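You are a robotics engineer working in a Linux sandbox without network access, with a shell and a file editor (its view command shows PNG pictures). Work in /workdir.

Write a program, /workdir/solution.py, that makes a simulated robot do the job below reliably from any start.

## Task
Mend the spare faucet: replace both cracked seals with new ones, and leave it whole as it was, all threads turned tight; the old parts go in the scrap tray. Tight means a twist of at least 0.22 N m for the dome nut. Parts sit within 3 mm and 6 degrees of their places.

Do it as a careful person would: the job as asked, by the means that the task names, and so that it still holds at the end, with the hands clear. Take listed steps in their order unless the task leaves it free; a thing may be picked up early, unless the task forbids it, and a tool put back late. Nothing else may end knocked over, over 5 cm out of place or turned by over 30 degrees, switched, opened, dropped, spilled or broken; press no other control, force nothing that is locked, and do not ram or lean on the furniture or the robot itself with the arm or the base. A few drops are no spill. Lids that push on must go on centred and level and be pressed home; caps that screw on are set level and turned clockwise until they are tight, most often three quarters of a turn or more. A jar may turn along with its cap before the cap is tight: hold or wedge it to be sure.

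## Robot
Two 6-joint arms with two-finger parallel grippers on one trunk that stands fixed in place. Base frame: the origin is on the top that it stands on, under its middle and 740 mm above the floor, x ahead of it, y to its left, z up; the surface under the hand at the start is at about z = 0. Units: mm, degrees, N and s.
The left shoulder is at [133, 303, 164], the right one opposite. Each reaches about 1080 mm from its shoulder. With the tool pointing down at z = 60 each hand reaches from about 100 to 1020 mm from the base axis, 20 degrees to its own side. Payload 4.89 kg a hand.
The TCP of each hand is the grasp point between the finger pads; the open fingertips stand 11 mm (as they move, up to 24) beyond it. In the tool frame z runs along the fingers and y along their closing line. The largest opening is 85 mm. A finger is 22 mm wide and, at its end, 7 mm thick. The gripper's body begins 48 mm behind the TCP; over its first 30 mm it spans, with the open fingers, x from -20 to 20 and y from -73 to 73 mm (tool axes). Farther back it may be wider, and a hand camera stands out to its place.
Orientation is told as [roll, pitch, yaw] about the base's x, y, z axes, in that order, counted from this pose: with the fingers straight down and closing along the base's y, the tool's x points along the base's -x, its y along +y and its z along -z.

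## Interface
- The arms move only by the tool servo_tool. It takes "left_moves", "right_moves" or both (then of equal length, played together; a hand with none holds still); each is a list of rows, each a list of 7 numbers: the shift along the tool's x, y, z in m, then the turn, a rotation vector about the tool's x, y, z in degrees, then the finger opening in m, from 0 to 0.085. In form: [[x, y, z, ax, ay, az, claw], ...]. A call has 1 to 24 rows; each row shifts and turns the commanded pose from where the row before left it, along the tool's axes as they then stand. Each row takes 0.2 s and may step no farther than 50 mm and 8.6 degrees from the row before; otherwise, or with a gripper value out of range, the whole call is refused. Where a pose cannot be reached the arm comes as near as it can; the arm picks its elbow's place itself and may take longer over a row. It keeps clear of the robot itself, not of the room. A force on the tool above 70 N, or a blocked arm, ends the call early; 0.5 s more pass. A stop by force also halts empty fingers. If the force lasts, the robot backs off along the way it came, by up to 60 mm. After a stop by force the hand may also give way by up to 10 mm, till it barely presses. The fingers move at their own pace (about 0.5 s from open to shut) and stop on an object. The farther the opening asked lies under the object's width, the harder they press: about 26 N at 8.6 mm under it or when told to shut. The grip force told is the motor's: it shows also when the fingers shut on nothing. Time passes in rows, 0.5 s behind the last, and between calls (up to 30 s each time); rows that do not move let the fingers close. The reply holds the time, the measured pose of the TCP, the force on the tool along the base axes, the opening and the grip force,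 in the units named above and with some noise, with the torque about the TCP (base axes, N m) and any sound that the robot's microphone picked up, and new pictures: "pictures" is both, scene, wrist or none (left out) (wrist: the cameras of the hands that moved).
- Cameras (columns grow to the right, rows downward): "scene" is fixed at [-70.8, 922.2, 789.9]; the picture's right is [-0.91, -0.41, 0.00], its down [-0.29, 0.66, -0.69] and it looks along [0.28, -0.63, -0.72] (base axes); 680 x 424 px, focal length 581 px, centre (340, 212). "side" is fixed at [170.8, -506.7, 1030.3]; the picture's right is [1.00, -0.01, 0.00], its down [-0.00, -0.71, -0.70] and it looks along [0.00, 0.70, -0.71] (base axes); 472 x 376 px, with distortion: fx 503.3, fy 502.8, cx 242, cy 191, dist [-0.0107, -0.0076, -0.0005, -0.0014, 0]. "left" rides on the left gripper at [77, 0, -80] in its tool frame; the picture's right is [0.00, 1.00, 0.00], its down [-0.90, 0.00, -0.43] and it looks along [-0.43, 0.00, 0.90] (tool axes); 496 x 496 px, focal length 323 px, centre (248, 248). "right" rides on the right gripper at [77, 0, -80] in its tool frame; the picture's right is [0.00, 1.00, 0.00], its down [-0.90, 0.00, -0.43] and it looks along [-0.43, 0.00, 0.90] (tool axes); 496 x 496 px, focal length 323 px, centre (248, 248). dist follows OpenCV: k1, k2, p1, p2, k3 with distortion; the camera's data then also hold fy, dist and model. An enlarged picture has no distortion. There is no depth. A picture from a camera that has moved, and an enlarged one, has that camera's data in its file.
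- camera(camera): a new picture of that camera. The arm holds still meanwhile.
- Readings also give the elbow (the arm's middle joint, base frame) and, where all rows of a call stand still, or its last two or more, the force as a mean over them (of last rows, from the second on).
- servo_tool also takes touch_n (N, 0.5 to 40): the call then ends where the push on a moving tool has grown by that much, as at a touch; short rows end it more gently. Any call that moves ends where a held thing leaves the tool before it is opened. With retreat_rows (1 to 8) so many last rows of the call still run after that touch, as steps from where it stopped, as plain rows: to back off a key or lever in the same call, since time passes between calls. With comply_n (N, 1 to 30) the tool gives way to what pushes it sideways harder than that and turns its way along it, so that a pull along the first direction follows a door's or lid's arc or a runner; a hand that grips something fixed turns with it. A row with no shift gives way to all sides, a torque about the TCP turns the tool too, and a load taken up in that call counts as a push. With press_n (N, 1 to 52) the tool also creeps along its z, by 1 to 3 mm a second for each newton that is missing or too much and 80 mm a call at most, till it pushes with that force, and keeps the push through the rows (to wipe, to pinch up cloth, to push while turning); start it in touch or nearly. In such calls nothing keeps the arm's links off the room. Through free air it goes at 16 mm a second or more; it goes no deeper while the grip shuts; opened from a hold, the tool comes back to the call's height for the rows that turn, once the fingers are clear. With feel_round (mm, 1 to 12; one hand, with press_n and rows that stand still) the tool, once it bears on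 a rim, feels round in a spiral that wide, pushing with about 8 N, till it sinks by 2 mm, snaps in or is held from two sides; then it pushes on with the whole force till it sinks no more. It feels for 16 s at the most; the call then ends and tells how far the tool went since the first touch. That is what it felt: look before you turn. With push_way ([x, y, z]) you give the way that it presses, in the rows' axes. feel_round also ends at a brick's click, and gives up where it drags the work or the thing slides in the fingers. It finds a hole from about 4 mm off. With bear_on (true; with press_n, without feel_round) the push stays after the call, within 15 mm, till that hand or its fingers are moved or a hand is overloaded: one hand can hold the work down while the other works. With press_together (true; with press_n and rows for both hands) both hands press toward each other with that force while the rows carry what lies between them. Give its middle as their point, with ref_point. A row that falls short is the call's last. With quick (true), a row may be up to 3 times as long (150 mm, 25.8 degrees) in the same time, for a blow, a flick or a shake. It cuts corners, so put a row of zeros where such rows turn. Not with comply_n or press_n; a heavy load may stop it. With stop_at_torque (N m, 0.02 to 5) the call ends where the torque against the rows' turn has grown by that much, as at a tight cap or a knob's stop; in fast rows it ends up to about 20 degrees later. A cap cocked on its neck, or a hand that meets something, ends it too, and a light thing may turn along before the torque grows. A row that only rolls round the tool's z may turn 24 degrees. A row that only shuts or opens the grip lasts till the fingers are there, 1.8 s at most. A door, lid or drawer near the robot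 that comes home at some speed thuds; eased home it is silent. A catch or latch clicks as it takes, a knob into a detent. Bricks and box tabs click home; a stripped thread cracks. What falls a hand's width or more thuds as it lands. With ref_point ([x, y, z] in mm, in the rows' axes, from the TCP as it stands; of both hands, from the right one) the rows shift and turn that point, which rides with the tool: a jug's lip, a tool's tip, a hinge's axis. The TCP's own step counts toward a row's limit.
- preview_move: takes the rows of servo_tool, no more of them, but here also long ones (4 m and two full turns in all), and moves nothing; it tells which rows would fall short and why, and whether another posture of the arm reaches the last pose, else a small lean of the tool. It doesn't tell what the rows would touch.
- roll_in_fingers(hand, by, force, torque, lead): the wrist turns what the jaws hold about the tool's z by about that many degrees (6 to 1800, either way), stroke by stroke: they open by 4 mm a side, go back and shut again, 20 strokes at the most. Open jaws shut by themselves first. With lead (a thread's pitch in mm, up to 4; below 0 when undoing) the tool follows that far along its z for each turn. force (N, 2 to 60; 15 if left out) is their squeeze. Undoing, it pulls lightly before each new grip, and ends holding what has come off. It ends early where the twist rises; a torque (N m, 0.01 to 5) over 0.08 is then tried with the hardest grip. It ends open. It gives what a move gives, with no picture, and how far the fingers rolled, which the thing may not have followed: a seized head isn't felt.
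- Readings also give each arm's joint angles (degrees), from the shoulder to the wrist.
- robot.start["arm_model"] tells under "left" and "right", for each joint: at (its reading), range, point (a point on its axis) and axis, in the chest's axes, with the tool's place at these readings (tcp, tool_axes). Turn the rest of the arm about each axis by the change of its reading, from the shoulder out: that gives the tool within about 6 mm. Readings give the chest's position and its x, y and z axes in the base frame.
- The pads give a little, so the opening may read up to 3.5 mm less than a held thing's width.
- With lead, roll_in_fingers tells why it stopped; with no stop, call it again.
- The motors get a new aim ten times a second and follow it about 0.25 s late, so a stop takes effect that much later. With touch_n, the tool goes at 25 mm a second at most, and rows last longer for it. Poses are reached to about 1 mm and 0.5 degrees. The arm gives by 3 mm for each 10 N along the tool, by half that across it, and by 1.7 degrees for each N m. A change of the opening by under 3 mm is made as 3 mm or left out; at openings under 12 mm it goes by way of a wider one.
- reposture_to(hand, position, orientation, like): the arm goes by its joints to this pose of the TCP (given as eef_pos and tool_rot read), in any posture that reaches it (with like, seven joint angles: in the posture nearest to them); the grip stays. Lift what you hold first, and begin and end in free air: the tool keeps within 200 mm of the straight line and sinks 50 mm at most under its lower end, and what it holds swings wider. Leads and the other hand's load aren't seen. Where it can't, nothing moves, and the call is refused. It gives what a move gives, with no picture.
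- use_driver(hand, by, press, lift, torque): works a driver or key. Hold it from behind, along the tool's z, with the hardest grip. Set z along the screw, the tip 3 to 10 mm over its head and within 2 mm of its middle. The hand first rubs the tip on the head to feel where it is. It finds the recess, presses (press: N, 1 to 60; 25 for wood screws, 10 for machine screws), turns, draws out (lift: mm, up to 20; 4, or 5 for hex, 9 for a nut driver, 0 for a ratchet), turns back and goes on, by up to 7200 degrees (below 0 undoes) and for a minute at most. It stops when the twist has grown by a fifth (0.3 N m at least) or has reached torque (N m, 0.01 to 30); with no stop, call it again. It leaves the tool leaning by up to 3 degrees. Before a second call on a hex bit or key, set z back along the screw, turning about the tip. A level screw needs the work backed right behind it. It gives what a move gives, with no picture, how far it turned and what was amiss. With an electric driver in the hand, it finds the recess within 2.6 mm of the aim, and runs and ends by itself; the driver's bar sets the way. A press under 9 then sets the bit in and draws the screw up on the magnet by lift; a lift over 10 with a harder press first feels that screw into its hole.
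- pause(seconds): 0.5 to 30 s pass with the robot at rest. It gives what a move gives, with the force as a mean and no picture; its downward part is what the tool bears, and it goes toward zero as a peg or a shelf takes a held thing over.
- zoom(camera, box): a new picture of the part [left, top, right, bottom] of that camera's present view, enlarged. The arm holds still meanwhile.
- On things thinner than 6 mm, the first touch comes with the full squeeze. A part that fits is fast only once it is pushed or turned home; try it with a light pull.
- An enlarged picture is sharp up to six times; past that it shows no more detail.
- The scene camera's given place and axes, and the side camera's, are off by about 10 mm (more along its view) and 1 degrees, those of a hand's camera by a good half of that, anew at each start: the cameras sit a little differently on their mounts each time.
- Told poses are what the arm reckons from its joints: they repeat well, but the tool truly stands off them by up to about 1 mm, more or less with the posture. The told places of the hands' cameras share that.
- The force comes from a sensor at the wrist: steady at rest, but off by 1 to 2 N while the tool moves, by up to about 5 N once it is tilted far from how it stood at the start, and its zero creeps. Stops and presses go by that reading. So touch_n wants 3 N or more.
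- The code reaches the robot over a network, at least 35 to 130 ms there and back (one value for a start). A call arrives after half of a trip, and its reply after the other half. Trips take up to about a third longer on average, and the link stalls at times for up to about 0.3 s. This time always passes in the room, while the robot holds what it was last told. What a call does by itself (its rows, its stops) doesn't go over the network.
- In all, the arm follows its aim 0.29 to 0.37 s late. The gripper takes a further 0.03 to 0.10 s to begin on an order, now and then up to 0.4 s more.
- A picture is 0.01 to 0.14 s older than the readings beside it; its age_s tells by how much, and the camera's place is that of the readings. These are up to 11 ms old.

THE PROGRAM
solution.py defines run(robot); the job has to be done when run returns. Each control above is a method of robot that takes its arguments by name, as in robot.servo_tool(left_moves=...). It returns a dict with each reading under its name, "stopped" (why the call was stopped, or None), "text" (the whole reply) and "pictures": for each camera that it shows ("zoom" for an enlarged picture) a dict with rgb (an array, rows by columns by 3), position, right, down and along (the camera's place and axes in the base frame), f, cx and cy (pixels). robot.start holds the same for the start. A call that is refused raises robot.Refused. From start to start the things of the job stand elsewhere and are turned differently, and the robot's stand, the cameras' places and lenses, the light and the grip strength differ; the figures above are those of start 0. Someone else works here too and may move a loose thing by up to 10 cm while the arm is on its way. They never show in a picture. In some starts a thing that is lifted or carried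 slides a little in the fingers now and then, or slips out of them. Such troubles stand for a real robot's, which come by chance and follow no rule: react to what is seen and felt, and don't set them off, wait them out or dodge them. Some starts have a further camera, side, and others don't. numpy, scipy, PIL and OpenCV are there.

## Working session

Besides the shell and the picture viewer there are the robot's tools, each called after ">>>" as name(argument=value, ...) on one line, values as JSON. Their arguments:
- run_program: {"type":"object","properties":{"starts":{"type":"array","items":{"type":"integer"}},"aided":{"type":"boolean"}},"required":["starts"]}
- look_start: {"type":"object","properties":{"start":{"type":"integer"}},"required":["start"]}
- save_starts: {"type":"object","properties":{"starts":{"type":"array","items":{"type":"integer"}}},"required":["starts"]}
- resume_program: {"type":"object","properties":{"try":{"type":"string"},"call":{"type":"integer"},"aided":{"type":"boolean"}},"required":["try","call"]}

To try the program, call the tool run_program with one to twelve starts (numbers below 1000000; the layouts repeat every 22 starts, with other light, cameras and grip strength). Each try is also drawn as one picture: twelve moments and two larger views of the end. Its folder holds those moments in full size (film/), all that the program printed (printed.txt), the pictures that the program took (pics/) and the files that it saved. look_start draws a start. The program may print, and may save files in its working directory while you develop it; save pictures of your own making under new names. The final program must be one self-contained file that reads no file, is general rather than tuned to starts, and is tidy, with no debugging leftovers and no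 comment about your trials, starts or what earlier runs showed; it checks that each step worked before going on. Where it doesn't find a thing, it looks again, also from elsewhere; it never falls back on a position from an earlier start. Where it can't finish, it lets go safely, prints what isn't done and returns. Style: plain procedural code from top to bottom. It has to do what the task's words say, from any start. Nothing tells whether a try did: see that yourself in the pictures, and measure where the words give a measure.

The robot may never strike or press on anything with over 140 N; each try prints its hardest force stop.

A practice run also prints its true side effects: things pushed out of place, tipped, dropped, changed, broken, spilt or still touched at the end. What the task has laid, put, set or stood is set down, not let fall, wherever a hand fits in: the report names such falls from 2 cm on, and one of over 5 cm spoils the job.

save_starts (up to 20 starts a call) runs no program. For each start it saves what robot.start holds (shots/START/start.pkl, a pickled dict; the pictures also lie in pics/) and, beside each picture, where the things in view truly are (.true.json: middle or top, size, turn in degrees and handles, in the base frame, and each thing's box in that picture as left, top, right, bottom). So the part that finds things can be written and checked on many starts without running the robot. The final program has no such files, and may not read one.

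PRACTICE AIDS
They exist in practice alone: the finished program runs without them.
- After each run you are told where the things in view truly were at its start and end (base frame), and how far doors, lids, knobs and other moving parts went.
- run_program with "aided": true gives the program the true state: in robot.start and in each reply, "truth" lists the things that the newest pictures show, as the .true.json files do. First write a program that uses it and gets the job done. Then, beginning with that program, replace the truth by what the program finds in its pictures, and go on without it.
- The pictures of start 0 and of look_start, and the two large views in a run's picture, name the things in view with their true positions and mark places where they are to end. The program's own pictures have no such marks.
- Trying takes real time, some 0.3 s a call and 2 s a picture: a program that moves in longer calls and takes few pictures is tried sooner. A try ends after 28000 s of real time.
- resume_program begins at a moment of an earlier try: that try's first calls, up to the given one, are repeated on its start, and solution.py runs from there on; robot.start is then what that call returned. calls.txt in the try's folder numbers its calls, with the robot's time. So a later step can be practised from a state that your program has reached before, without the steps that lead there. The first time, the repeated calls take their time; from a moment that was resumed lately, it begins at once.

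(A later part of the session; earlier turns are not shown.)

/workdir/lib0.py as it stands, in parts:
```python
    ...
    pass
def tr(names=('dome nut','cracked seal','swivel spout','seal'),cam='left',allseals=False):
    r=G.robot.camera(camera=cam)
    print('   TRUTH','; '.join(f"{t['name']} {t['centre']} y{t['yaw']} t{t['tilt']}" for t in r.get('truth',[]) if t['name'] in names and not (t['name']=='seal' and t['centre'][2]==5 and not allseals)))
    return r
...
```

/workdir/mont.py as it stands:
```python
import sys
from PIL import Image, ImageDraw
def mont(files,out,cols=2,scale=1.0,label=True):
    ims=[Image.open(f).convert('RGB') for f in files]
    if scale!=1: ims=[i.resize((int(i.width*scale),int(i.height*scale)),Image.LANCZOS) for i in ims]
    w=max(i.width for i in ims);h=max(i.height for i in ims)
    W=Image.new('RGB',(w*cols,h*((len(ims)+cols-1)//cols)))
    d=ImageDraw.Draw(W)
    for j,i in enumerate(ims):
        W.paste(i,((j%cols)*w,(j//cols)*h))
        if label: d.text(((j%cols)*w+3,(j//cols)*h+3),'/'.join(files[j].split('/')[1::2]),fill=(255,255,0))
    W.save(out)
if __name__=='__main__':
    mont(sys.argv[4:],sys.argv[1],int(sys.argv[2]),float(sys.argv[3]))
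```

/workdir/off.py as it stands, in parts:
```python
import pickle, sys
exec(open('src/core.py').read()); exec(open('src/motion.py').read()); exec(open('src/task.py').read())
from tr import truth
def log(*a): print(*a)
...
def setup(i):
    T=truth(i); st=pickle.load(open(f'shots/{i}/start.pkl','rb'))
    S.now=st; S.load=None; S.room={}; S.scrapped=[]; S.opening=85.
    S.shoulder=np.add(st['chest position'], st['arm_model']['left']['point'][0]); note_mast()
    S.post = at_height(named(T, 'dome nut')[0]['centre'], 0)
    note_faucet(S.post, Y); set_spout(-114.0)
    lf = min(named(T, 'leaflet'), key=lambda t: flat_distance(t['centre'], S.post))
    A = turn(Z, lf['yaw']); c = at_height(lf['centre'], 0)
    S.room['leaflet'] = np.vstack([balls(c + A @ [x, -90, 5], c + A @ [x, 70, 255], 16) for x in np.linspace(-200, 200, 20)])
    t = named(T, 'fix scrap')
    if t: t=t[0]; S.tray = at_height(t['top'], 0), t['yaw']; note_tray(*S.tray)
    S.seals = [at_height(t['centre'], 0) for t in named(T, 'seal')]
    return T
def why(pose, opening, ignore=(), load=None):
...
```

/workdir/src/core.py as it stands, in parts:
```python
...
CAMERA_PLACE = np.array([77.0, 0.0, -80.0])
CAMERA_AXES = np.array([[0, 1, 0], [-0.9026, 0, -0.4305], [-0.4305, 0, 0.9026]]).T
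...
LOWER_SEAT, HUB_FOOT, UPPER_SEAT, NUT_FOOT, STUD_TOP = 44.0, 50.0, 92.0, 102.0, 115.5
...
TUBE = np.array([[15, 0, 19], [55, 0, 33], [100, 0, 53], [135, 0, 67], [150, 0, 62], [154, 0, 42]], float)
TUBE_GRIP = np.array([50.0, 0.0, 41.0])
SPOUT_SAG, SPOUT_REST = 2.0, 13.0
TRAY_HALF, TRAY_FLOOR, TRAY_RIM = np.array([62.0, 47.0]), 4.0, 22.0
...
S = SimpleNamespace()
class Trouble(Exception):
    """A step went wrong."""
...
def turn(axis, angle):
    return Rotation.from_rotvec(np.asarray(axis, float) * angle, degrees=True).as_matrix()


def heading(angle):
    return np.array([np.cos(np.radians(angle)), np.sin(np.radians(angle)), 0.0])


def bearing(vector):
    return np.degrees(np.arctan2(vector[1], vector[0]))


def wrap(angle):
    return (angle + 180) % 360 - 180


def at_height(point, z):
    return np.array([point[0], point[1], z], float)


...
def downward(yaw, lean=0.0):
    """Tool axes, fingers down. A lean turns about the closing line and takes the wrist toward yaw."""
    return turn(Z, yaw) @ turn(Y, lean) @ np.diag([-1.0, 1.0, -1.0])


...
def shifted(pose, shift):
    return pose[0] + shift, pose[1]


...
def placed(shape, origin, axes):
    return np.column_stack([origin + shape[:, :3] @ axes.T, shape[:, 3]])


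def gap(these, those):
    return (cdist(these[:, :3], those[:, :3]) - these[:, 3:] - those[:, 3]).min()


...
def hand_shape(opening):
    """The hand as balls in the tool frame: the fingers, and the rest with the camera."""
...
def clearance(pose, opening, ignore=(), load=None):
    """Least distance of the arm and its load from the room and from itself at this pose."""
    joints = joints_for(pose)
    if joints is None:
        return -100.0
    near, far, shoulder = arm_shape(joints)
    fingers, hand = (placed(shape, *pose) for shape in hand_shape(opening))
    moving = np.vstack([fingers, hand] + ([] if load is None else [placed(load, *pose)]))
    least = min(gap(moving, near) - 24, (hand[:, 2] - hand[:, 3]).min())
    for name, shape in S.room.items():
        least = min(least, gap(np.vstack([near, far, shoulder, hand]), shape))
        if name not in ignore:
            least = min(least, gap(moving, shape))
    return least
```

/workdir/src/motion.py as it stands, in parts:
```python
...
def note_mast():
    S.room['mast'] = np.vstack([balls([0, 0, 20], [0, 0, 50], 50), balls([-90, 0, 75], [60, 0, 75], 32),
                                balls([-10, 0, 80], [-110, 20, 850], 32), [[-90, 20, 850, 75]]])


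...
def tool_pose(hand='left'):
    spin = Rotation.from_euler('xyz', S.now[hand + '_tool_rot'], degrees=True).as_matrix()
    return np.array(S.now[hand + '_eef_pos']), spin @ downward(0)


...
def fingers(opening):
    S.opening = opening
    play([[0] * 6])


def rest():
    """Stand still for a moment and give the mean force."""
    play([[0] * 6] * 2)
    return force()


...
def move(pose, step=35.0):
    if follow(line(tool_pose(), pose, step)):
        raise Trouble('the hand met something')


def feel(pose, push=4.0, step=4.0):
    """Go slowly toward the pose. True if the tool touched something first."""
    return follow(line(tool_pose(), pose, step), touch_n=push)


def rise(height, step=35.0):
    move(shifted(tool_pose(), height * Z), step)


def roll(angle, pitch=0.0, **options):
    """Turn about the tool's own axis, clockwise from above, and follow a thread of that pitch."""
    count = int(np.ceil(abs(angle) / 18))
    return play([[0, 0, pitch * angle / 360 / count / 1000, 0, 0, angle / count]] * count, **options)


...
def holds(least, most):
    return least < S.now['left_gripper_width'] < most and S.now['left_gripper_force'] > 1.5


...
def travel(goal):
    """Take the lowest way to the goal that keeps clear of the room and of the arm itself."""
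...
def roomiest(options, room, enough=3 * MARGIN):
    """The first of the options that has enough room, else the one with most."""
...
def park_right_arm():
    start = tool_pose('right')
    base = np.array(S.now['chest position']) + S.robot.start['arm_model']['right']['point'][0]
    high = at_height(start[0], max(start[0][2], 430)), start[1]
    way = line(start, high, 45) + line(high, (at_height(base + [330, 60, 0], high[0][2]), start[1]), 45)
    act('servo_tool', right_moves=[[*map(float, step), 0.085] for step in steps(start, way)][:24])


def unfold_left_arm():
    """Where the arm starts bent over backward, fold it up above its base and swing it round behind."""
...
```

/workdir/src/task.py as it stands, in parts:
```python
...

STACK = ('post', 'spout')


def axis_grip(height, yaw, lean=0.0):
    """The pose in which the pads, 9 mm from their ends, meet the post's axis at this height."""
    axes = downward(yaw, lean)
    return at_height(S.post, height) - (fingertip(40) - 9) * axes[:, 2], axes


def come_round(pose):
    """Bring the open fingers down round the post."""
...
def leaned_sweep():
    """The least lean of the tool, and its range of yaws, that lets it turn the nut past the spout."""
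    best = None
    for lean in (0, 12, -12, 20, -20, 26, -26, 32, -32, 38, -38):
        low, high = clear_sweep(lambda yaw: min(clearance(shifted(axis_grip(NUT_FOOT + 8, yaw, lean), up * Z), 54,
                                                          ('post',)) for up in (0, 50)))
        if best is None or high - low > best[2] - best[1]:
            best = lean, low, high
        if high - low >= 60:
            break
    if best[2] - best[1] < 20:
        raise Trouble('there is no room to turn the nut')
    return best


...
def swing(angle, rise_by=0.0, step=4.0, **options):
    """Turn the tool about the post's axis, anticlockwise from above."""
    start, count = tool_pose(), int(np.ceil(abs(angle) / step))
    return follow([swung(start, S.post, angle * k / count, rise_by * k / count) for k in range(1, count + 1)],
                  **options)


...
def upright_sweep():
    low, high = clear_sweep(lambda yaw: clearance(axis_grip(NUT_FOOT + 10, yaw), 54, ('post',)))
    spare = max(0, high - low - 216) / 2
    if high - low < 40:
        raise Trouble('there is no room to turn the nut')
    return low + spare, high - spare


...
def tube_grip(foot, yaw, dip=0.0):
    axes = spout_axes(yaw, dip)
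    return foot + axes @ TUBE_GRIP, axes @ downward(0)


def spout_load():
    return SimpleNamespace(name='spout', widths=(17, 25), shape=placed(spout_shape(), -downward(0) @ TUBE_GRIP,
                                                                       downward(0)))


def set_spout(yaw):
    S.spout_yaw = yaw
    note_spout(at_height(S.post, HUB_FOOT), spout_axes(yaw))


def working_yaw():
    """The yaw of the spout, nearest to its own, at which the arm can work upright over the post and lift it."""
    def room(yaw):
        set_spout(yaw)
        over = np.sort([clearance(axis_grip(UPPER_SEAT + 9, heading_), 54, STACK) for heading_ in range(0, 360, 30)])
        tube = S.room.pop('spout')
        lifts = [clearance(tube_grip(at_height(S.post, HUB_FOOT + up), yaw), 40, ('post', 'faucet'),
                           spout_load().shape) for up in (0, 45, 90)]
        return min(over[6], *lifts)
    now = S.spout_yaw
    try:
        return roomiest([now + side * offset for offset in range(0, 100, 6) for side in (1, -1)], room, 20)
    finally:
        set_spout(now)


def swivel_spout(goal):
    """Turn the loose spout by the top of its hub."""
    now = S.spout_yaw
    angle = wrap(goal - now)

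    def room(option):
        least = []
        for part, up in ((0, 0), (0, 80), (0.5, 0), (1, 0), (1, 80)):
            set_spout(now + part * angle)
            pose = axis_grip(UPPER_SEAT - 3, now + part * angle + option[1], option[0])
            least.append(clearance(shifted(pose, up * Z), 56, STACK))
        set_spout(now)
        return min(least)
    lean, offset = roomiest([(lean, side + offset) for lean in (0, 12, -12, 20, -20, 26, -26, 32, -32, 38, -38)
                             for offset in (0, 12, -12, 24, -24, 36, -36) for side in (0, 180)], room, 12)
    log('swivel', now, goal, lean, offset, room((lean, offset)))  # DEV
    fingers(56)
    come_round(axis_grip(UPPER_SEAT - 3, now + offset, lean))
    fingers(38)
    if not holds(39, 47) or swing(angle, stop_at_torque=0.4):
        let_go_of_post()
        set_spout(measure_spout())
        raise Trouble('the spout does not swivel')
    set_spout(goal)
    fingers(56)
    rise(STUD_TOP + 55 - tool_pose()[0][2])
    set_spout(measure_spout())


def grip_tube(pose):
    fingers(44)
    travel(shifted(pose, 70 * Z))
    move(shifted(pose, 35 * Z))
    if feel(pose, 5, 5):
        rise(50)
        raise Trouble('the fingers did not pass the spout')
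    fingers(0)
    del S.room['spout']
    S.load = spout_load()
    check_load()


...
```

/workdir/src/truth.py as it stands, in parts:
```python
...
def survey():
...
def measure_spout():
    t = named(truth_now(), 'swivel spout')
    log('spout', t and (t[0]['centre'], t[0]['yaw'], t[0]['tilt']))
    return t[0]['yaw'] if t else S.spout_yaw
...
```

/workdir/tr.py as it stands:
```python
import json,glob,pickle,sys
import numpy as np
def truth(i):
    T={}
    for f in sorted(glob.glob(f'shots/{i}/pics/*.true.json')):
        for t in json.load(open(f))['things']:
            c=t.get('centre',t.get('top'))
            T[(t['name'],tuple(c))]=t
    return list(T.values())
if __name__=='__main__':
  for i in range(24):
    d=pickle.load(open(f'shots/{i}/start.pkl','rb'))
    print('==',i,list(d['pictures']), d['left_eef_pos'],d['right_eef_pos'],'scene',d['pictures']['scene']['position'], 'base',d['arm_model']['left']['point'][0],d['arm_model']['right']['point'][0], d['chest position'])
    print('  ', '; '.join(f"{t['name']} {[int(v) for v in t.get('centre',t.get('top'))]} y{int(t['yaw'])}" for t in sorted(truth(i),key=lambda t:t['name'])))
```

```bash
cd /workdir && python3 - <<'EOF'
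import re
s=open('src/core.py').read()
old=s[s.index("    least = min(gap(moving, near) - 24"):]
new='''    least = min(gap(moving, near) - 24, (hand[:, 2] - hand[:, 3]).min())
    arm = np.vstack([near, far, shoulder])
    return min([least] + [gap(arm if name in ignore else np.vstack([arm, moving]), shape)
                          for name, shape in S.room.items()])
'''
s=s.replace(old,new).replace('''"""Least distance of the arm and its load from the room and from itself at this pose."""''','''"""Least distance of the arm from the room and from itself. Hand and load may come close to what is ignored."""''')
open('src/core.py','w').write(s)
s=open('src/task.py').read()
a=s.index("def swivel_spout(goal):"); b=s.index("def grip_tube(pose):")
new='''def hub_grip(angle):
    """Lean and yaw of the tool that have room to turn the spout by this angle."""
    now = S.spout_yaw

    def room(option):
        least = []
        for part, up in ((0, 0), (0, 80), (1, 0), (1, 80)):
            set_spout(now + part * angle)
            pose = shifted(axis_grip(UPPER_SEAT - 3, option[1] + part * angle, option[0]), up * Z)
            least += [clearance(pose, 56, STACK), gap(placed(hand_shape(56)[1], *pose), S.room['spout'])]
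        set_spout(now)
        return min(least)
    return roomiest([(lean, now + side + offset) for lean in LEANS for offset in (0, 12, -12, 24, -24, 33, -33, 40, -40)
                     for side in (0, 180)], room, 12)


def swivel_spout(goal):
    """Turn the loose spout by the top of its hub, a stroke at a time."""
    for _ in range(8):
        angle = wrap(goal - S.spout_yaw)
        if abs(angle) < 1:
            return
        angle /= np.ceil(abs(angle) / 30)
        lean, yaw = hub_grip(angle)
        log('swivel', S.spout_yaw, angle, lean, yaw)  # DEV
        fingers(56)
        come_round(axis_grip(UPPER_SEAT - 3, yaw, lean))
        fingers(38)
        stuck = not holds(39, 47) or swing(angle, stop_at_torque=0.4)
        fingers(56)
        rise(STUD_TOP + 55 - tool_pose()[0][2])
        set_spout(S.spout_yaw + angle)
        set_spout(measure_spout())
        if stuck:
            break
    raise Trouble('the spout does not swivel')


'''
s=s[:a]+new+s[b:]
s=s.replace("STACK = ('post', 'spout')\n","STACK = ('post', 'spout')\nLEANS = (0, 12, -12, 20, -20, 26, -26, 32, -32, 38, -38)\n")
s=s.replace("for lean in (0, 12, -12, 20, -20, 26, -26, 32, -32, 38, -38):","for lean in LEANS:")
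s=s.replace("for side in (1, -1)], room, 20)","for side in (1, -1)], room, 16)")
open('src/task.py','w').write(s)
EOF
cat > t1.py <<'EOF'
exec(open('off.py').read())
import time
for i in (0,2,3,4,1,6,21):
    setup(i); t=time.time()
    aside=working_yaw(); print(i,S.post,'aside',aside, 'leaned',leaned_sweep())
    while abs(aside-S.spout_yaw)>1:
        angle=wrap(aside-S.spout_yaw); angle/=np.ceil(abs(angle)/30)
        lean,yaw=hub_grip(angle); print('   ',S.spout_yaw,angle,lean,yaw-S.spout_yaw, why(axis_grip(UPPER_SEAT-3,yaw,lean),56,STACK)); set_spout(S.spout_yaw+angle)
    print('   upright',upright_sweep(), round(time.time()-t,1))
EOF
python3 t1.py
```

```text
0 [255. 520.   0.] aside -42.0 leaned (32, -75, -15)Traceback (most recent call last):
  File "/workdir/t1.py", line 8, in <module>
    lean,yaw=hub_grip(angle); print('   ',S.spout_yaw,angle,lean,yaw-S.spout_yaw, why(axis_grip(UPPER_SEAT-3,yaw,lean),56,STACK)); set_spout(S.spout_yaw+angle)
             ~~~~~~~~^^^^^^^
  File "<string>", line 275, in hub_grip
  File "<string>", line 162, in roomiest
Trouble: there is no room for the hand
```

```bash
cd /workdir && cat > t1.py <<'EOF'
exec(open('off.py').read())
setup(0)
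for lean in (26,32,38,44):
  for yaw in (-95,-90,-85,-80,-75,-70,-60):
    set_spout(-114); print(lean,yaw,why(axis_grip(UPPER_SEAT-3,yaw,lean),56,STACK), why(shifted(axis_grip(UPPER_SEAT-3,yaw,lean),80*Z),56,STACK), round(gap(placed(hand_shape(56)[1], *axis_grip(UPPER_SEAT-3,yaw,lean)), S.room['spout'])))
for sp in range(-114,-30,6):
    set_spout(sp); print(sp, why(axis_grip(UPPER_SEAT+9,0),54,STACK), [why(tube_grip(at_height(S.post, HUB_FOOT + up), sp), 40, ('post', 'faucet','spout'), spout_load().shape) for up in (0,90)])
EOF
python3 t1.py
```

```text
26 -95 noIK ([('spout/shoulder', -1), ('mast/near', 2), ('spout/near', 15)], -43) 36
26 -90 noIK ([('spout/shoulder', 3), ('mast/near', 17), ('spout/near', 20)], -40) 34
26 -85 noIK ([('spout/shoulder', 6), ('spout/near', 24), ('mast/near', 29)], -38) 31
26 -80 noIK ([('spout/shoulder', 9), ('spout/near', 27), ('tray/near', 35)], -36) 29
26 -75 noIK ([('spout/shoulder', 10), ('spout/near', 29), ('tray/near', 35)], -35) 28
26 -70 noIK ([('spout/shoulder', 12), ('spout/near', 30), ('tray/near', 35)], -34) 26
26 -60 ([('spout/shoulder', 13), ('post/hand', 17), ('spout/hand', 24)], -33) ([('spout/shoulder', 13), ('spout/near', 31), ('tray/near', 35)], -33) 24
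32 -95 noIK ([('spout/shoulder', 10), ('spout/near', 28), ('tray/near', 35)], -35) 31
32 -90 noIK ([('spout/shoulder', 14), ('spout/near', 32), ('tray/near', 35)], -32) 29
32 -85 noIK ([('spout/shoulder', 17), ('spout/near', 35), ('tray/near', 35)], -30) 26
32 -80 noIK ([('spout/shoulder', 19), ('tray/near', 35), ('spout/near', 37)], -29) 24
32 -75 noIK ([('spout/shoulder', 20), ('tray/near', 35), ('spout/near', 38)], -28) 22
32 -70 noIK ([('spout/shoulder', 21), ('tray/near', 35), ('spout/near', 39)], -27) 21
32 -60 ([('post/hand', 18), ('spout/hand', 20), ('spout/shoulder', 22)], -27) ([('spout/shoulder', 22), ('tray/near', 35), ('spout/near', 40)], -27) 20
38 -95 noIK ([('spout/shoulder', 21), ('tray/near', 35), ('spout/near', 39)], -28) 26
38 -90 noIK ([('spout/shoulder', 24), ('tray/near', 35), ('spout/near', 42)], -25) 23
38 -85 noIK ([('spout/shoulder', 27), ('tray/near', 35), ('spout/near', 45)], -23) 21
38 -80 noIK ([('spout/shoulder', 29), ('tray/near', 35), ('spout/near', 47)], -22) 19
38 -75 noIK ([('spout/shoulder', 30), ('tray/near', 35), ('spout/near', 48)], -21) 17
38 -70 noIK ([('spout/shoulder', 30), ('tray/near', 35), ('spout/near', 48)], -21) 16
38 -60 ([('spout/hand', 16), ('post/hand', 19), ('spout/shoulder', 30)], -22) ([('spout/shoulder', 30), ('tray/near', 35), ('spout/near', 47)], -22) 16
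44 -95 noIK noIK 20
44 -90 noIK ([('spout/shoulder', 35), ('tray/near', 35), ('spout/near', 52)], -18) 18
44 -85 noIK ([('tray/near', 35), ('spout/shoulder', 37), ('spout/near', 54)], -17) 15
44 -80 noIK ([('tray/near', 35), ('spout/shoulder', 38), ('spout/near', 55)], -16) 13
44 -75 noIK ([('tray/near', 35), ('spout/shoulder', 38), ('spout/near', 55)], -16) 12
44 -70 ([('spout/hand', 11), ('post/hand', 20), ('tray/near', 35)], -16) ([('tray/near', 35), ('spout/shoulder', 38), ('spout/near', 55)], -16) 11
44 -60 ([('spout/hand', 12), ('post/hand', 20), ('faucet/hand', 33)], -17) ([('tray/near', 35), ('spout/shoulder', 36), ('spout/near', 54)], -17) 12
-114 ([('spout/shoulder', -36), ('spout/near', -17), ('faucet/shoulder', 23)], -65) ['noIK', 'noIK']
-108 ([('spout/shoulder', -34), ('spout/near', -17), ('faucet/shoulder', 23)], -65) ['noIK', 'noIK']
-102 ([('spout/shoulder', -27), ('spout/near', -16), ('faucet/shoulder', 23)], -65) [([('self', -32), ('spout/shoulder', -21), ('mast/near', -18)], -60), ([('self', -57), ('mast/near', -25), ('spout/shoulder', -21)], -60)]
-96 ([('spout/shoulder', -18), ('spout/near', -10), ('faucet/shoulder', 23)], -65) [([('self', -23), ('mast/near', -17), ('spout/shoulder', -9)], -58), ([('self', -43), ('mast/near', -26), ('spout/shoulder', -9)], -58)]
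-90 ([('spout/shoulder', -6), ('spout/near', -1), ('faucet/shoulder', 23)], -65) [([('mast/near', -12), ('self', -9), ('spout/shoulder', 6)], -56), ([('self', -26), ('mast/near', -26), ('spout/shoulder', 6)], -56)]
-84 ([('spout/shoulder', 6), ('spout/near', 10), ('faucet/shoulder', 23)], -65) [([('mast/near', -5), ('self', 6), ('spout/shoulder', 22)], -55), ([('mast/near', -22), ('self', -8), ('spout/shoulder', 22)], -55)]
-78 ([('spout/shoulder', 19), ('spout/near', 23), ('faucet/shoulder', 23)], -65) [([('mast/near', 3), ('self', 22), ('post/hand', 24)], -53), ([('mast/near', -16), ('self', 11), ('tray/near', 35)], -53)]
-72 ([('faucet/shoulder', 23), ('post/hand', 24), ('self', 27)], -65) [([('mast/near', 13), ('post/hand', 24), ('self', 30)], -52), ([('mast/near', -10), ('self', 29), ('tray/near', 35)], -52)]
-66 ([('faucet/shoulder', 23), ('post/hand', 24), ('self', 27)], -65) [([('mast/near', 21), ('post/hand', 24), ('spout/hand', 32)], -51), ([('mast/near', -5), ('tray/near', 35), ('faucet/shoulder', 45)], -51)]
-60 ([('faucet/shoulder', 23), ('post/hand', 24), ('self', 27)], -65) [([('post/hand', 24), ('mast/near', 30), ('spout/hand', 32)], -51), ([('mast/near', 2), ('tray/near', 35), ('faucet/shoulder', 47)], -51)]
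-54 ([('faucet/shoulder', 23), ('post/hand', 24), ('self', 27)], -65) [([('post/hand', 24), ('spout/hand', 32), ('faucet/hand', 32)], -50), ([('mast/near', 9), ('tray/near', 35), ('faucet/shoulder', 47)], -50)]
-48 ([('faucet/shoulder', 23), ('post/hand', 24), ('self', 27)], -65) [([('post/hand', 24), ('spout/hand', 32), ('faucet/hand', 32)], -50), ([('mast/near', 15), ('tray/near', 35), ('faucet/shoulder', 48)], -50)]
-42 ([('faucet/shoulder', 23), ('post/hand', 24), ('self', 27)], -65) [([('post/hand', 24), ('spout/hand', 32), ('faucet/hand', 33)], -50), ([('mast/near', 20), ('tray/near', 35), ('faucet/shoulder', 48)], -50)]
-36 ([('faucet/shoulder', 23), ('post/hand', 24), ('self', 27)], -65) [([('post/hand', 24), ('spout/hand', 32), ('tray/near', 35)], -50), ([('mast/near', 26), ('tray/near', 35), ('faucet/shoulder', 48)], -50)]
```

```bash
cd /workdir && python3 - <<'EOF'
s=open('src/task.py').read()
a=s.index("def hub_grip(angle):"); b=s.index("def grip_tube(pose):")
new='''def swivel_grip(yaw, tilt, flip):
    """The pose in which the fingers straddle the outer half of the tube, tilted about it."""
    frame = turn(Z, yaw)
    axes = frame @ turn(Y, -TUBE_SLOPE) @ turn(X, tilt) @ downward(flip)
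    return at_height(S.post, HUB_FOOT) + frame @ TUBE_MIDDLE - 10 * axes[:, 2], axes


def swivel_spout(goal):
    """Turn the loose spout by its tube."""
    now = S.spout_yaw
    angle = wrap(goal - now)
    if abs(angle) < 1:
        return

    def room(option):
        least = []
        for part, back in ((0, 0), (0, 45), (0.25, 0), (0.5, 0), (0.75, 0), (1, 0), (1, 45)):
            set_spout(now + part * angle)
            point, axes = swivel_grip(S.spout_yaw, *option)
            least.append(clearance((point - back * axes[:, 2], axes), 44, ('spout',)))
        set_spout(now)
        return min(least)
    option = roomiest([(side * tilt, flip) for tilt in range(0, 70, 10) for side in (1, -1) for flip in (0, 180)],
                      room, 18)
    log('swivel', now, angle, option, room(option))  # DEV
    pose = swivel_grip(now, *option)
    fingers(44)
    travel(shifted(pose, -60 * pose[1][:, 2]))
    move(shifted(pose, -32 * pose[1][:, 2]))
    if feel(pose, 5, 5):
        back_off(50)
        raise Trouble('the fingers did not pass the spout')
    fingers(24)
    stuck = swing(angle, step=3, touch_n=15)
    if not stuck:
        fingers(18)
        stuck = not holds(17, 25)
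    set_spout(now + wrap(bearing(tool_pose()[0] - S.post) - bearing(pose[0] - S.post)))
    fingers(44)
    back_off(60)
    if stuck:
        raise Trouble('the spout does not swivel')


'''
s=s[:a]+new+s[b:]
open('src/task.py','w').write(s)
s=open('src/core.py').read()
s=s.replace("TUBE_GRIP = np.array([50.0, 0.0, 41.0])\n","TUBE_GRIP, TUBE_MIDDLE, TUBE_SLOPE = np.array([50.0, 0.0, 41.0]), np.array([100.0, 0.0, 53.0]), 22.0\n")
open('src/core.py','w').write(s)
s=open('src/motion.py').read()
s=s.replace('''def roll(angle''','''def back_off(distance):
    point, axes = tool_pose()
    move((point - distance * axes[:, 2], axes))


def roll(angle''')
open('src/motion.py','w').write(s)
EOF
cat > t1.py <<'EOF'
exec(open('off.py').read())
import time
for i in (0,2,3,4,1,6,21):
    setup(i); t=time.time()
    aside=working_yaw(); print(i,S.post,'aside',aside, 'leaned',leaned_sweep())
    for tilt in (0,-20,-30,-40,-50):
      for flip in (0,180):
        r=[]
        for y in (-114,(aside-114)/2,aside):
            set_spout(y); w=why(swivel_grip(y,tilt,flip),44,('spout',)); r.append(w if w=='noIK' else (w[0][0],w[1]))
        if i in(0,4): print('  ',tilt,flip,r)
    print('   upright',upright_sweep(), round(time.time()-t,1))
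EOF
python3 t1.py
```

```text
0 [255. 520.   0.] aside -42.0 leaned (32, -75, -15)
   0 0 ['noIK', (('self', -17), -64), (('post/hand', 9), -63)]
   0 180 [(('self', -44), -65), (('self', -17), -64), (('self', 15), -63)]
   -20 0 [(('faucet/fingers', -4), -41), (('faucet/fingers', 5), -47), (('post/hand', 13), -57)]
   -20 180 [(('faucet/fingers', -4), -41), (('faucet/fingers', 5), -47), (('faucet/fingers', 33), -57)]
   -30 0 [(('faucet/fingers', -4), -32), (('faucet/fingers', 10), -42), (('post/hand', 17), -55)]
   -30 180 [(('faucet/fingers', -4), -32), (('faucet/fingers', 10), -42), (('tray/near', 35), -55)]
   -40 0 [(('faucet/fingers', -6), -25), (('faucet/fingers', 6), -37), (('post/hand', 23), -52)]
   -40 180 [(('faucet/fingers', -6), -25), (('faucet/fingers', 6), -37), (('tray/near', 35), -52)]
   -50 0 [(('faucet/fingers', -10), -20), (('faucet/fingers', 1), -34), (('post/hand', 30), -50)]
   -50 180 [(('faucet/fingers', -10), -20), (('faucet/fingers', 1), -34), (('tray/near', 35), -50)]
   upright (-100.0, 20.0) 0.7
2 [255. 520.   0.] aside -42.0 leaned (32, -75, -15)
   upright (-100.0, 20.0) 0.6
3 [255. 520.   0.] aside -54.0 leaned (32, -75, -15)
   upright (-100.0, 20.0) 0.7
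4 [255. 520.   0.] aside -54.0 leaned (32, -75, -15)
   0 0 ['noIK', (('self', -19), -64), (('self', 1), -63)]
   0 180 [(('self', -44), -65), (('self', -20), -64), (('self', 1), -63)]
   -20 0 [(('faucet/fingers', -4), -41), (('faucet/fingers', 5), -46), (('leaflet/hand', 10), -54)]
   -20 180 [(('faucet/fingers', -4), -41), (('faucet/fingers', 5), -46), (('leaflet/hand', 10), -54)]
   -30 0 [(('faucet/fingers', -4), -32), (('faucet/fingers', 1), -40), (('leaflet/hand', -1), -50)]
   -30 180 [(('faucet/fingers', -4), -32), (('faucet/fingers', 1), -40), (('leaflet/hand', -1), -50)]
   -40 0 [(('faucet/fingers', -6), -25), (('leaflet/far', -4), -35), (('leaflet/hand', -12), -47)]
   -40 180 [(('faucet/fingers', -6), -25), (('leaflet/far', -4), -35), (('leaflet/hand', -12), -47)]
   -50 0 [(('faucet/fingers', -10), -20), (('leaflet/far', -42), -31), (('leaflet/hand', -23), -45)]
   -50 180 [(('faucet/fingers', -10), -20), (('leaflet/far', -42), -31), (('leaflet/hand', -23), -45)]
   upright (-100.0, 20.0) 0.7
1 [255. 620.   0.] aside -84.0 leaned (0, -90, 240)
   upright (-33.0, 183.0) 0.2
6 [255. 620.   0.] aside -84.0 leaned (0, -90, 240)
   upright (-33.0, 183.0) 0.2
21 [255. 520.   0.] aside -42.0 leaned (32, -75, -15)
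   upright (-100.0, 20.0) 0.7
```

```bash
cd /workdir && cat > map.py <<'EOF'
exec(open('off.py').read())
tiles=[]
for i in range(22):
    T=setup(i); im=np.full((330,250,3),255,np.uint8); k=0.3
    P=lambda p:(int((p[0]+80)*k),int((900-p[1])*k))
    cv2.circle(im,P(S.shoulder),int(75*k),(0,0,0),1); cv2.circle(im,P([0,0]),int(50*k),(0,0,0),1)
    for n,c in (('leaflet',(200,120,0)),('faucet',(0,120,200)),('spout',(120,120,120)),('tray',(0,0,255))):
        for b in S.room.get(n,[]):
            cv2.circle(im,P(b),max(1,int(b[3]*k*(0.3 if n=='leaflet' else 1))),c,-1 if n!='leaflet' or b[2]<40 else 1)
    for s in S.seals: cv2.circle(im,P(s),5,(0,0,0),2)
    for t in T:
        if t['name'] not in ('leaflet','seal','fix scrap','dome nut','swivel spout','cracked seal'):
            cv2.circle(im,P(t.get('centre',t.get('top'))),4,(0,160,0),-1)
    cv2.putText(im,str(i),(4,20),0,0.7,(0,0,0),2); cv2.rectangle(im,(0,0),(249,329),(0,0,0)); tiles.append(im)
tiles+= [tiles[0]*0+255]*2
cv2.imwrite('pics/map.png',np.vstack([np.hstack(tiles[r*6:r*6+6]) for r in range(4)]))
EOF
python3 map.py
```

```text
(no output)
```

View /workdir/pics/map.png

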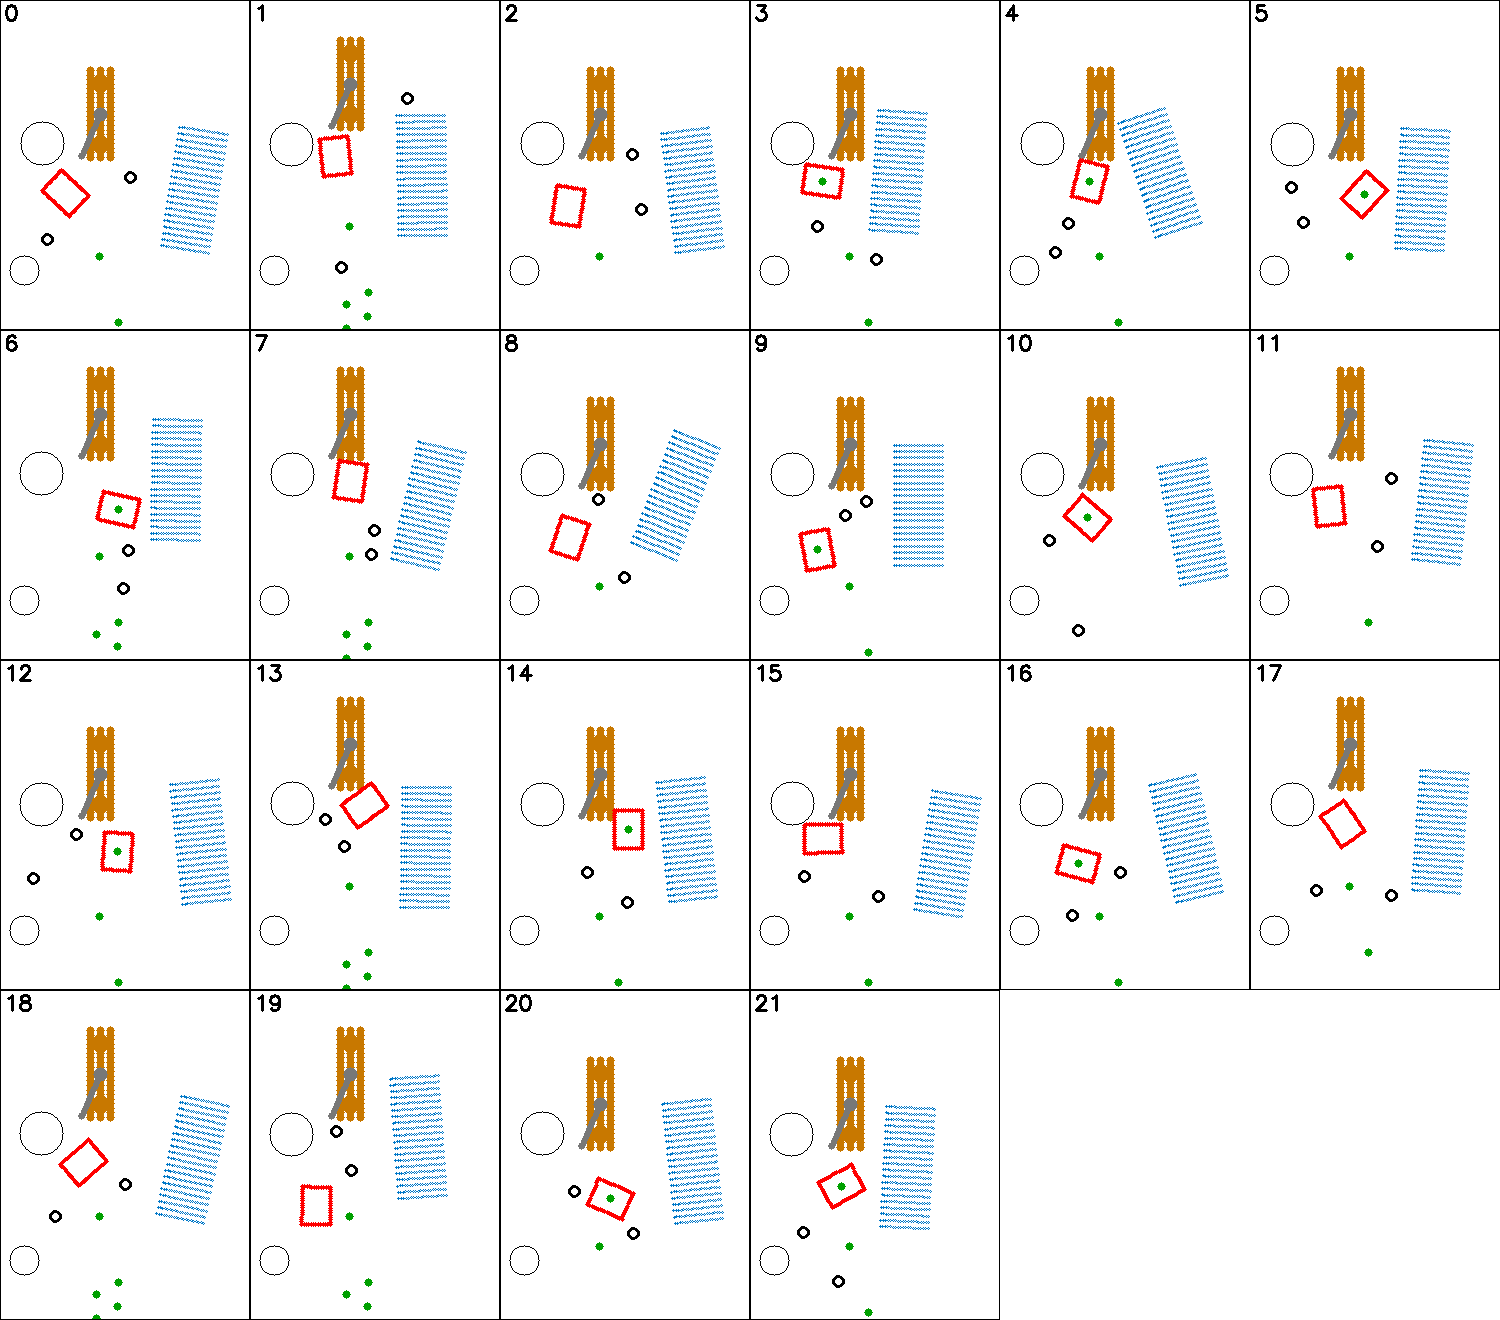

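```bash
cd /workdir && python3 - <<'EOF'
from tr import truth
for t in truth(7):
    if t['name'] in ('swivel spout','dome nut','fix scrap','leaflet','seal'): print(t)
EOF
ls runs | tr '\n' ' '; for d in runs/00[1-9]* runs/01*; do echo $d $(ls $d/pics | grep -c png); done | awk '$2>4'
```

```text
{'name': 'seal', 'centre': [336.0, 232.0, 5.0], 'size': [36.0, 36.0, 10.0], 'yaw': -139.0, 'tilt': 0, 'foot_top_z': [0.0, 10.0], 'box': [114, 185, 131, 198]}
{'name': 'swivel spout', 'centre': [226.0, 555.0, 89.0], 'size': [188.0, 46.0, 78.0], 'yaw': -114.0, 'tilt': 0, 'foot_top_z': [50.0, 128.0], 'box': [233, 185, 267, 281]}
{'name': 'seal', 'centre': [325.0, 151.0, 5.0], 'size': [36.0, 36.0, 10.0], 'yaw': 162.0, 'tilt': 0, 'foot_top_z': [0.0, 10.0], 'box': [105, 166, 121, 178]}
{'name': 'dome nut', 'centre': [255.0, 620.0, 115.0], 'size': [40.0, 40.0, 27.0], 'yaw': -90.0, 'tilt': 0, 'foot_top_z': [102.0, 129.0], 'box': [241, 232, 267, 258]}
{'name': 'fix scrap', 'top': [255.0, 396.0, 4.0], 'size': [124.0, 94.0], 'yaw': 82.0}
{'name': 'leaflet', 'centre': [524.0, 312.0, 133.0], 'size': [420.0, 193.0, 265.0], 'yaw': -103.0, 'tilt': 0, 'foot_top_z': [0.0, 265.0], 'box': [-1, 97, 114, 347]}
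003_start7 004_start7 005_start7 006_start7 007_start7 008_start7 009_start7 010_start7 011_start7 012_start0 013_start7 014_start7 015_start7 016_start7 017_start7 018_start7 019_start7 020_start7 021_start7 022_start29 022_start7 023_start29 024_start7 025_start7 026_start29 026_start51 027_start7 030_start7 031_start0 runs/003_start7 12
runs/004_start7 12
runs/005_start7 9
runs/006_start7 16
runs/007_start7 11
runs/008_start7 10
runs/009_start7 10
runs/010_start7 7
runs/011_start7 9
runs/013_start7 9
runs/014_start7 7
runs/015_start7 20
runs/016_start7 10
runs/017_start7 8
runs/018_start7 9
runs/019_start7 8
```

```bash
cd /workdir && ls runs/003_start7/pics runs/006_start7/pics | tr '\n' ' '; python3 mont.py pics/m1.png 5 0.6 $(ls runs/003_start7/pics/*.png | tail -8) $(ls runs/006_start7/pics/*.png | tail -12)
```

```text
runs/003_start7/pics: 000_left.json 000_left.png 000_right.json 000_right.png 000_scene.json 000_scene.png 000_side.json 000_side.png 001_zoom.json 001_zoom.png 002_zoom.json 002_zoom.png 003_zoom.json 003_zoom.png 004_zoom.json 004_zoom.png 005_zoom.json 005_zoom.png 006_zoom.json 006_zoom.png 007_zoom.json 007_zoom.png 008_zoom.json 008_zoom.png  runs/006_start7/pics: 000_left.json 000_left.png 000_right.json 000_right.png 000_scene.json 000_scene.png 000_side.json 000_side.png 003_left.json 003_left.png 006_left.json 006_left.png 008_left.json 008_left.png 010_left.json 010_left.png 012_left.json 012_left.png 015_left.json 015_left.png 018_left.json 018_left.png 021_left.json 021_left.png 024_left.json 024_left.png 027_left.json 027_left.png 030_left.json 030_left.png 033_left.json 033_left.png 
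```

View /workdir/pics/m1.png

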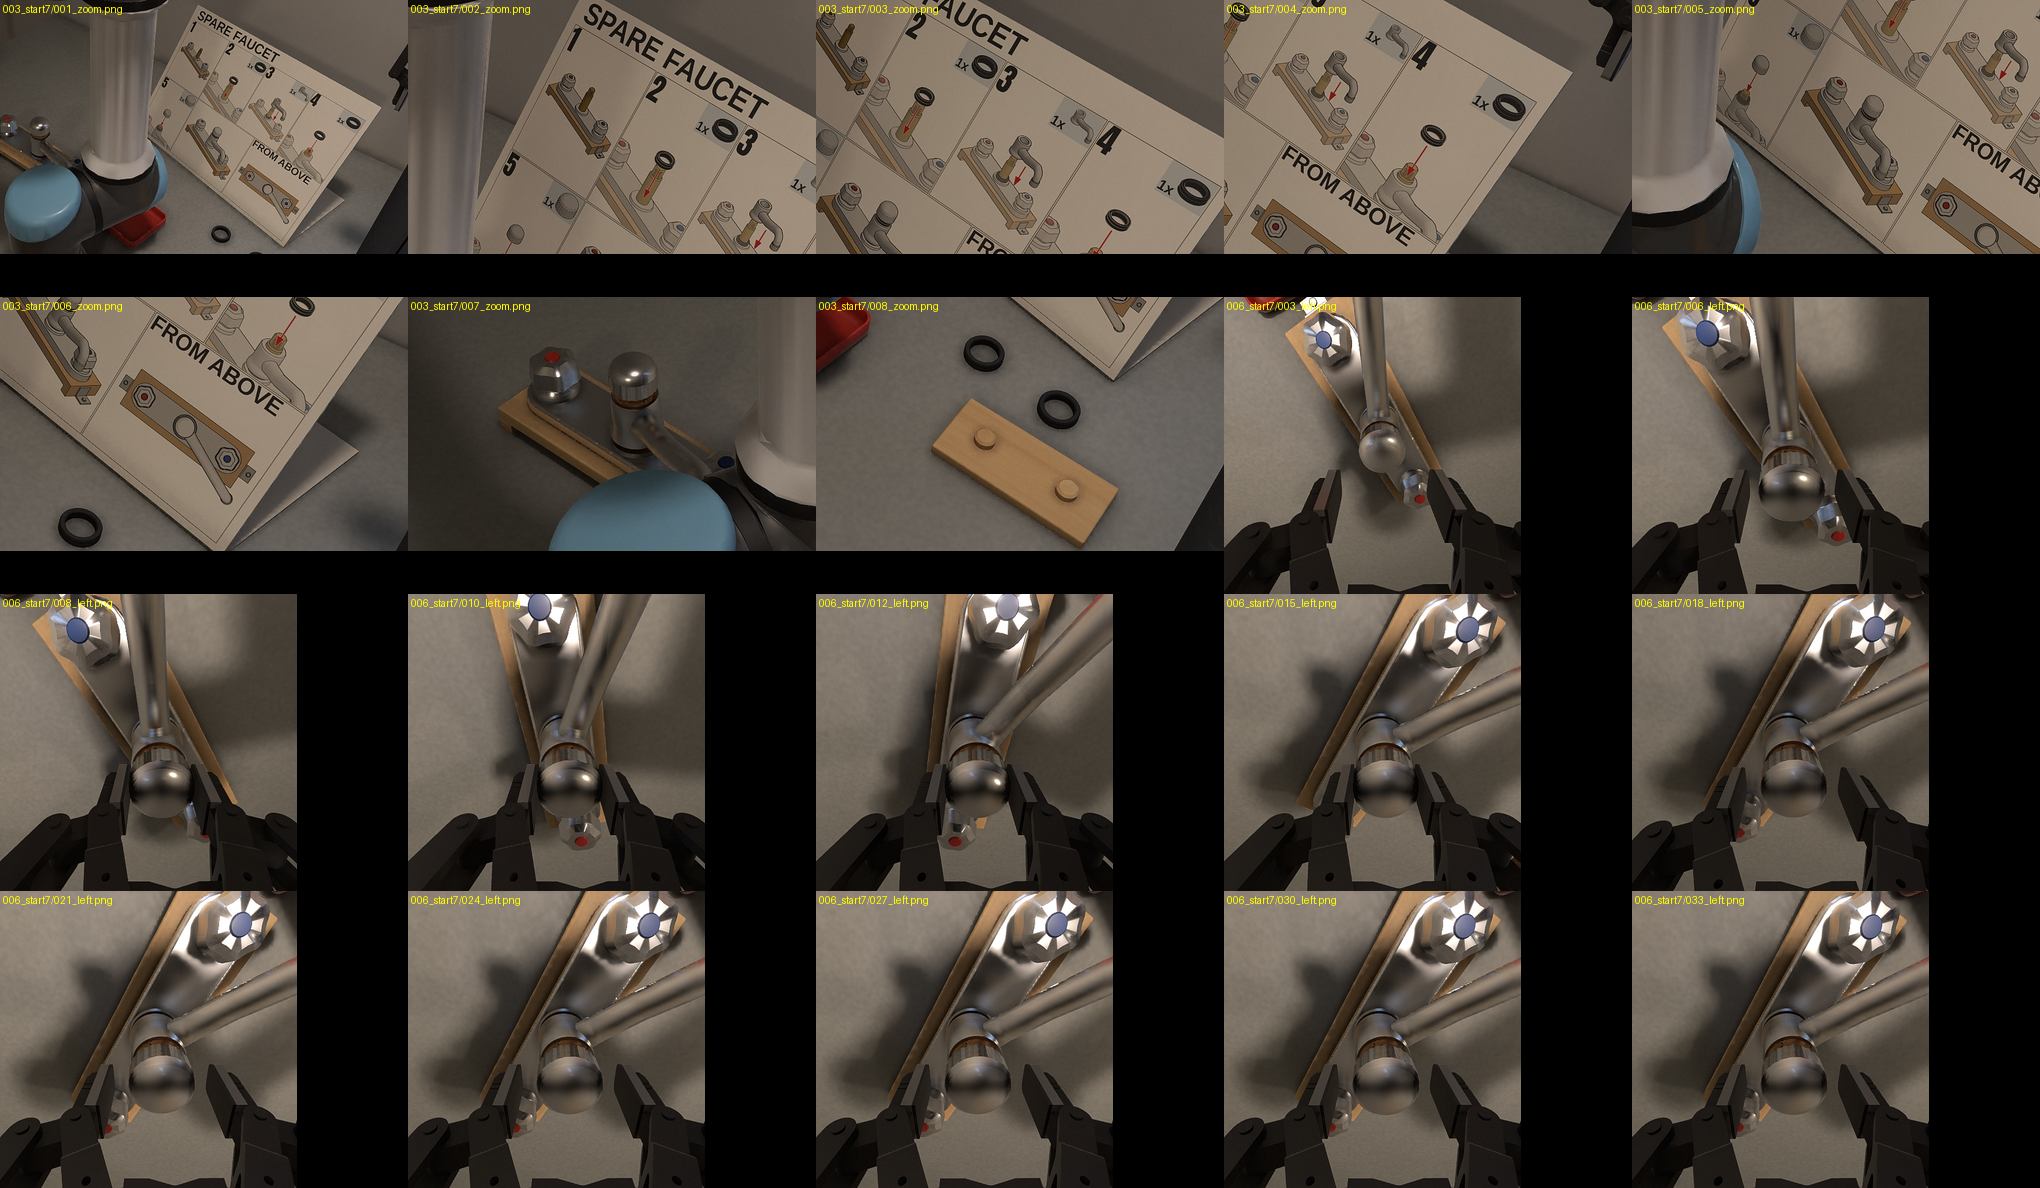

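```bash
cd /workdir && cat > src/exp1.py <<'EOF'


def view_pose(target, distance, yaw, tilt):
    axes = downward(yaw, 25.5 + tilt)
    return target - distance * (axes @ CAMERA_AXES[:, 2]) - axes @ CAMERA_PLACE, axes

def run(robot):
    S.robot, S.now, S.load, S.room, S.scrapped, S.opening = robot, robot.start, None, {}, [], 85.0
    S.shoulder = np.add(robot.start['chest position'], robot.start['arm_model']['left']['point'][0])
    note_mast(); park_right_arm(); unfold_left_arm(); survey()
    target = S.post + 70 * heading(-114) + 90 * Z
    out = []
    for dist, yaw, tilt in ((220, -24, 55), (220, -24, 30), (220, -24, 0), (220, 20, 40), (220, -60, 40), (220, 156, -55), (220, 156, -35), (220, 66, 20), (220,110,-30), (300,156,-60), (220, 200,-45)):
        pose = view_pose(target, dist, yaw, tilt)
        c = clearance(pose, 85)
        print(dist, yaw, tilt, round(c))
        if c > 10:
            try: travel(pose)
            except Trouble as e: print(e); continue
            rest()
            out.append((robot.camera(camera='left')['pictures']['left'], tool_pose()))
    pickle.dump(out, open('views.pkl', 'wb'))
EOF
cat src/core.py src/motion.py src/truth.py src/task.py src/exp1.py > solution.py
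```

```text
(no output)
```

>>> run_program(starts=[17], aided=true)

```text
start 17: the program ran to its end; ended at 51 s after 32 calls; force stops 0; side effects: none; picture: runs/032_start17/film.png
truly, at the start (base frame, mm): seal middle [140.0, 133.0, 5.0], turned 69.0 degrees; swivel spout middle [226.0, 555.0, 89.0], turned -114.0 degrees; seal middle [390.0, 116.0, 5.0], turned 90.0 degrees; dome nut middle [255.0, 620.0, 115.0], turned -90.0 degrees; cracked seal middle [255.0, 620.0, 97.0], turned -90.0 degrees; fix scrap top [229.0, 354.0, 4.0], turned -56.0 degrees; leaflet middle [564.0, 327.0, 133.0], turned -94.0 degrees; vent cap middle [315.0, -75.0, 8.0], turned -90.0 degrees; pot deck middle [435.0, -225.0, 13.0], turned -90.0 degrees; spares block middle [250.0, 145.0, 10.0], turned -90.0 degrees
truly, at the end (base frame, mm): seal middle [140.0, 133.0, 5.0], turned 69.0 degrees; swivel spout middle [226.0, 555.0, 89.0], turned -114.0 degrees; seal middle [390.0, 116.0, 5.0], turned 90.0 degrees; dome nut middle [255.0, 620.0, 115.0], turned -90.0 degrees; cracked seal middle [255.0, 620.0, 97.0], turned -90.0 degrees; fix scrap top [229.0, 354.0, 4.0], turned -56.0 degrees; scrap tray middle [229.0, 354.0, 11.0], turned -56.0 degrees; leaflet middle [564.0, 327.0, 133.0], turned -94.0 degrees; leaflet middle [630.0, -400.0, 133.0], turned -90.0 degrees; seedling pot middle [313.0, -235.0, 24.0], turned -90.0 degrees; propagator trough middle [270.0, -440.0, 30.0], turned -90.0 degrees; seedling pot middle [240.0, -275.0, 24.0], turned -90.0 degrees; pot deck middle [435.0, -225.0, 13.0], turned -90.0 degrees
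220 -24 55 -35
220 -24 30 30
220 -24 0 30
220 20 40 30
220 -60 40 30
220 156 -55 30
220 156 -35 30
220 66 20 23
220 110 -30 19
300 156 -60 30
220 200 -45 30
```

```bash
cd /workdir && ls runs/032_start17/pics/*left.png; python3 mont.py pics/m1.png 4 1 $(ls runs/032_start17/pics/*left.png | tail -10 | head -8)
```

```text
runs/032_start17/pics/000_left.png
runs/032_start17/pics/005_left.png
runs/032_start17/pics/008_left.png
runs/032_start17/pics/012_left.png
runs/032_start17/pics/016_left.png
runs/032_start17/pics/021_left.png
runs/032_start17/pics/025_left.png
runs/032_start17/pics/029_left.png
runs/032_start17/pics/033_left.png
runs/032_start17/pics/037_left.png
runs/032_start17/pics/040_left.png
```

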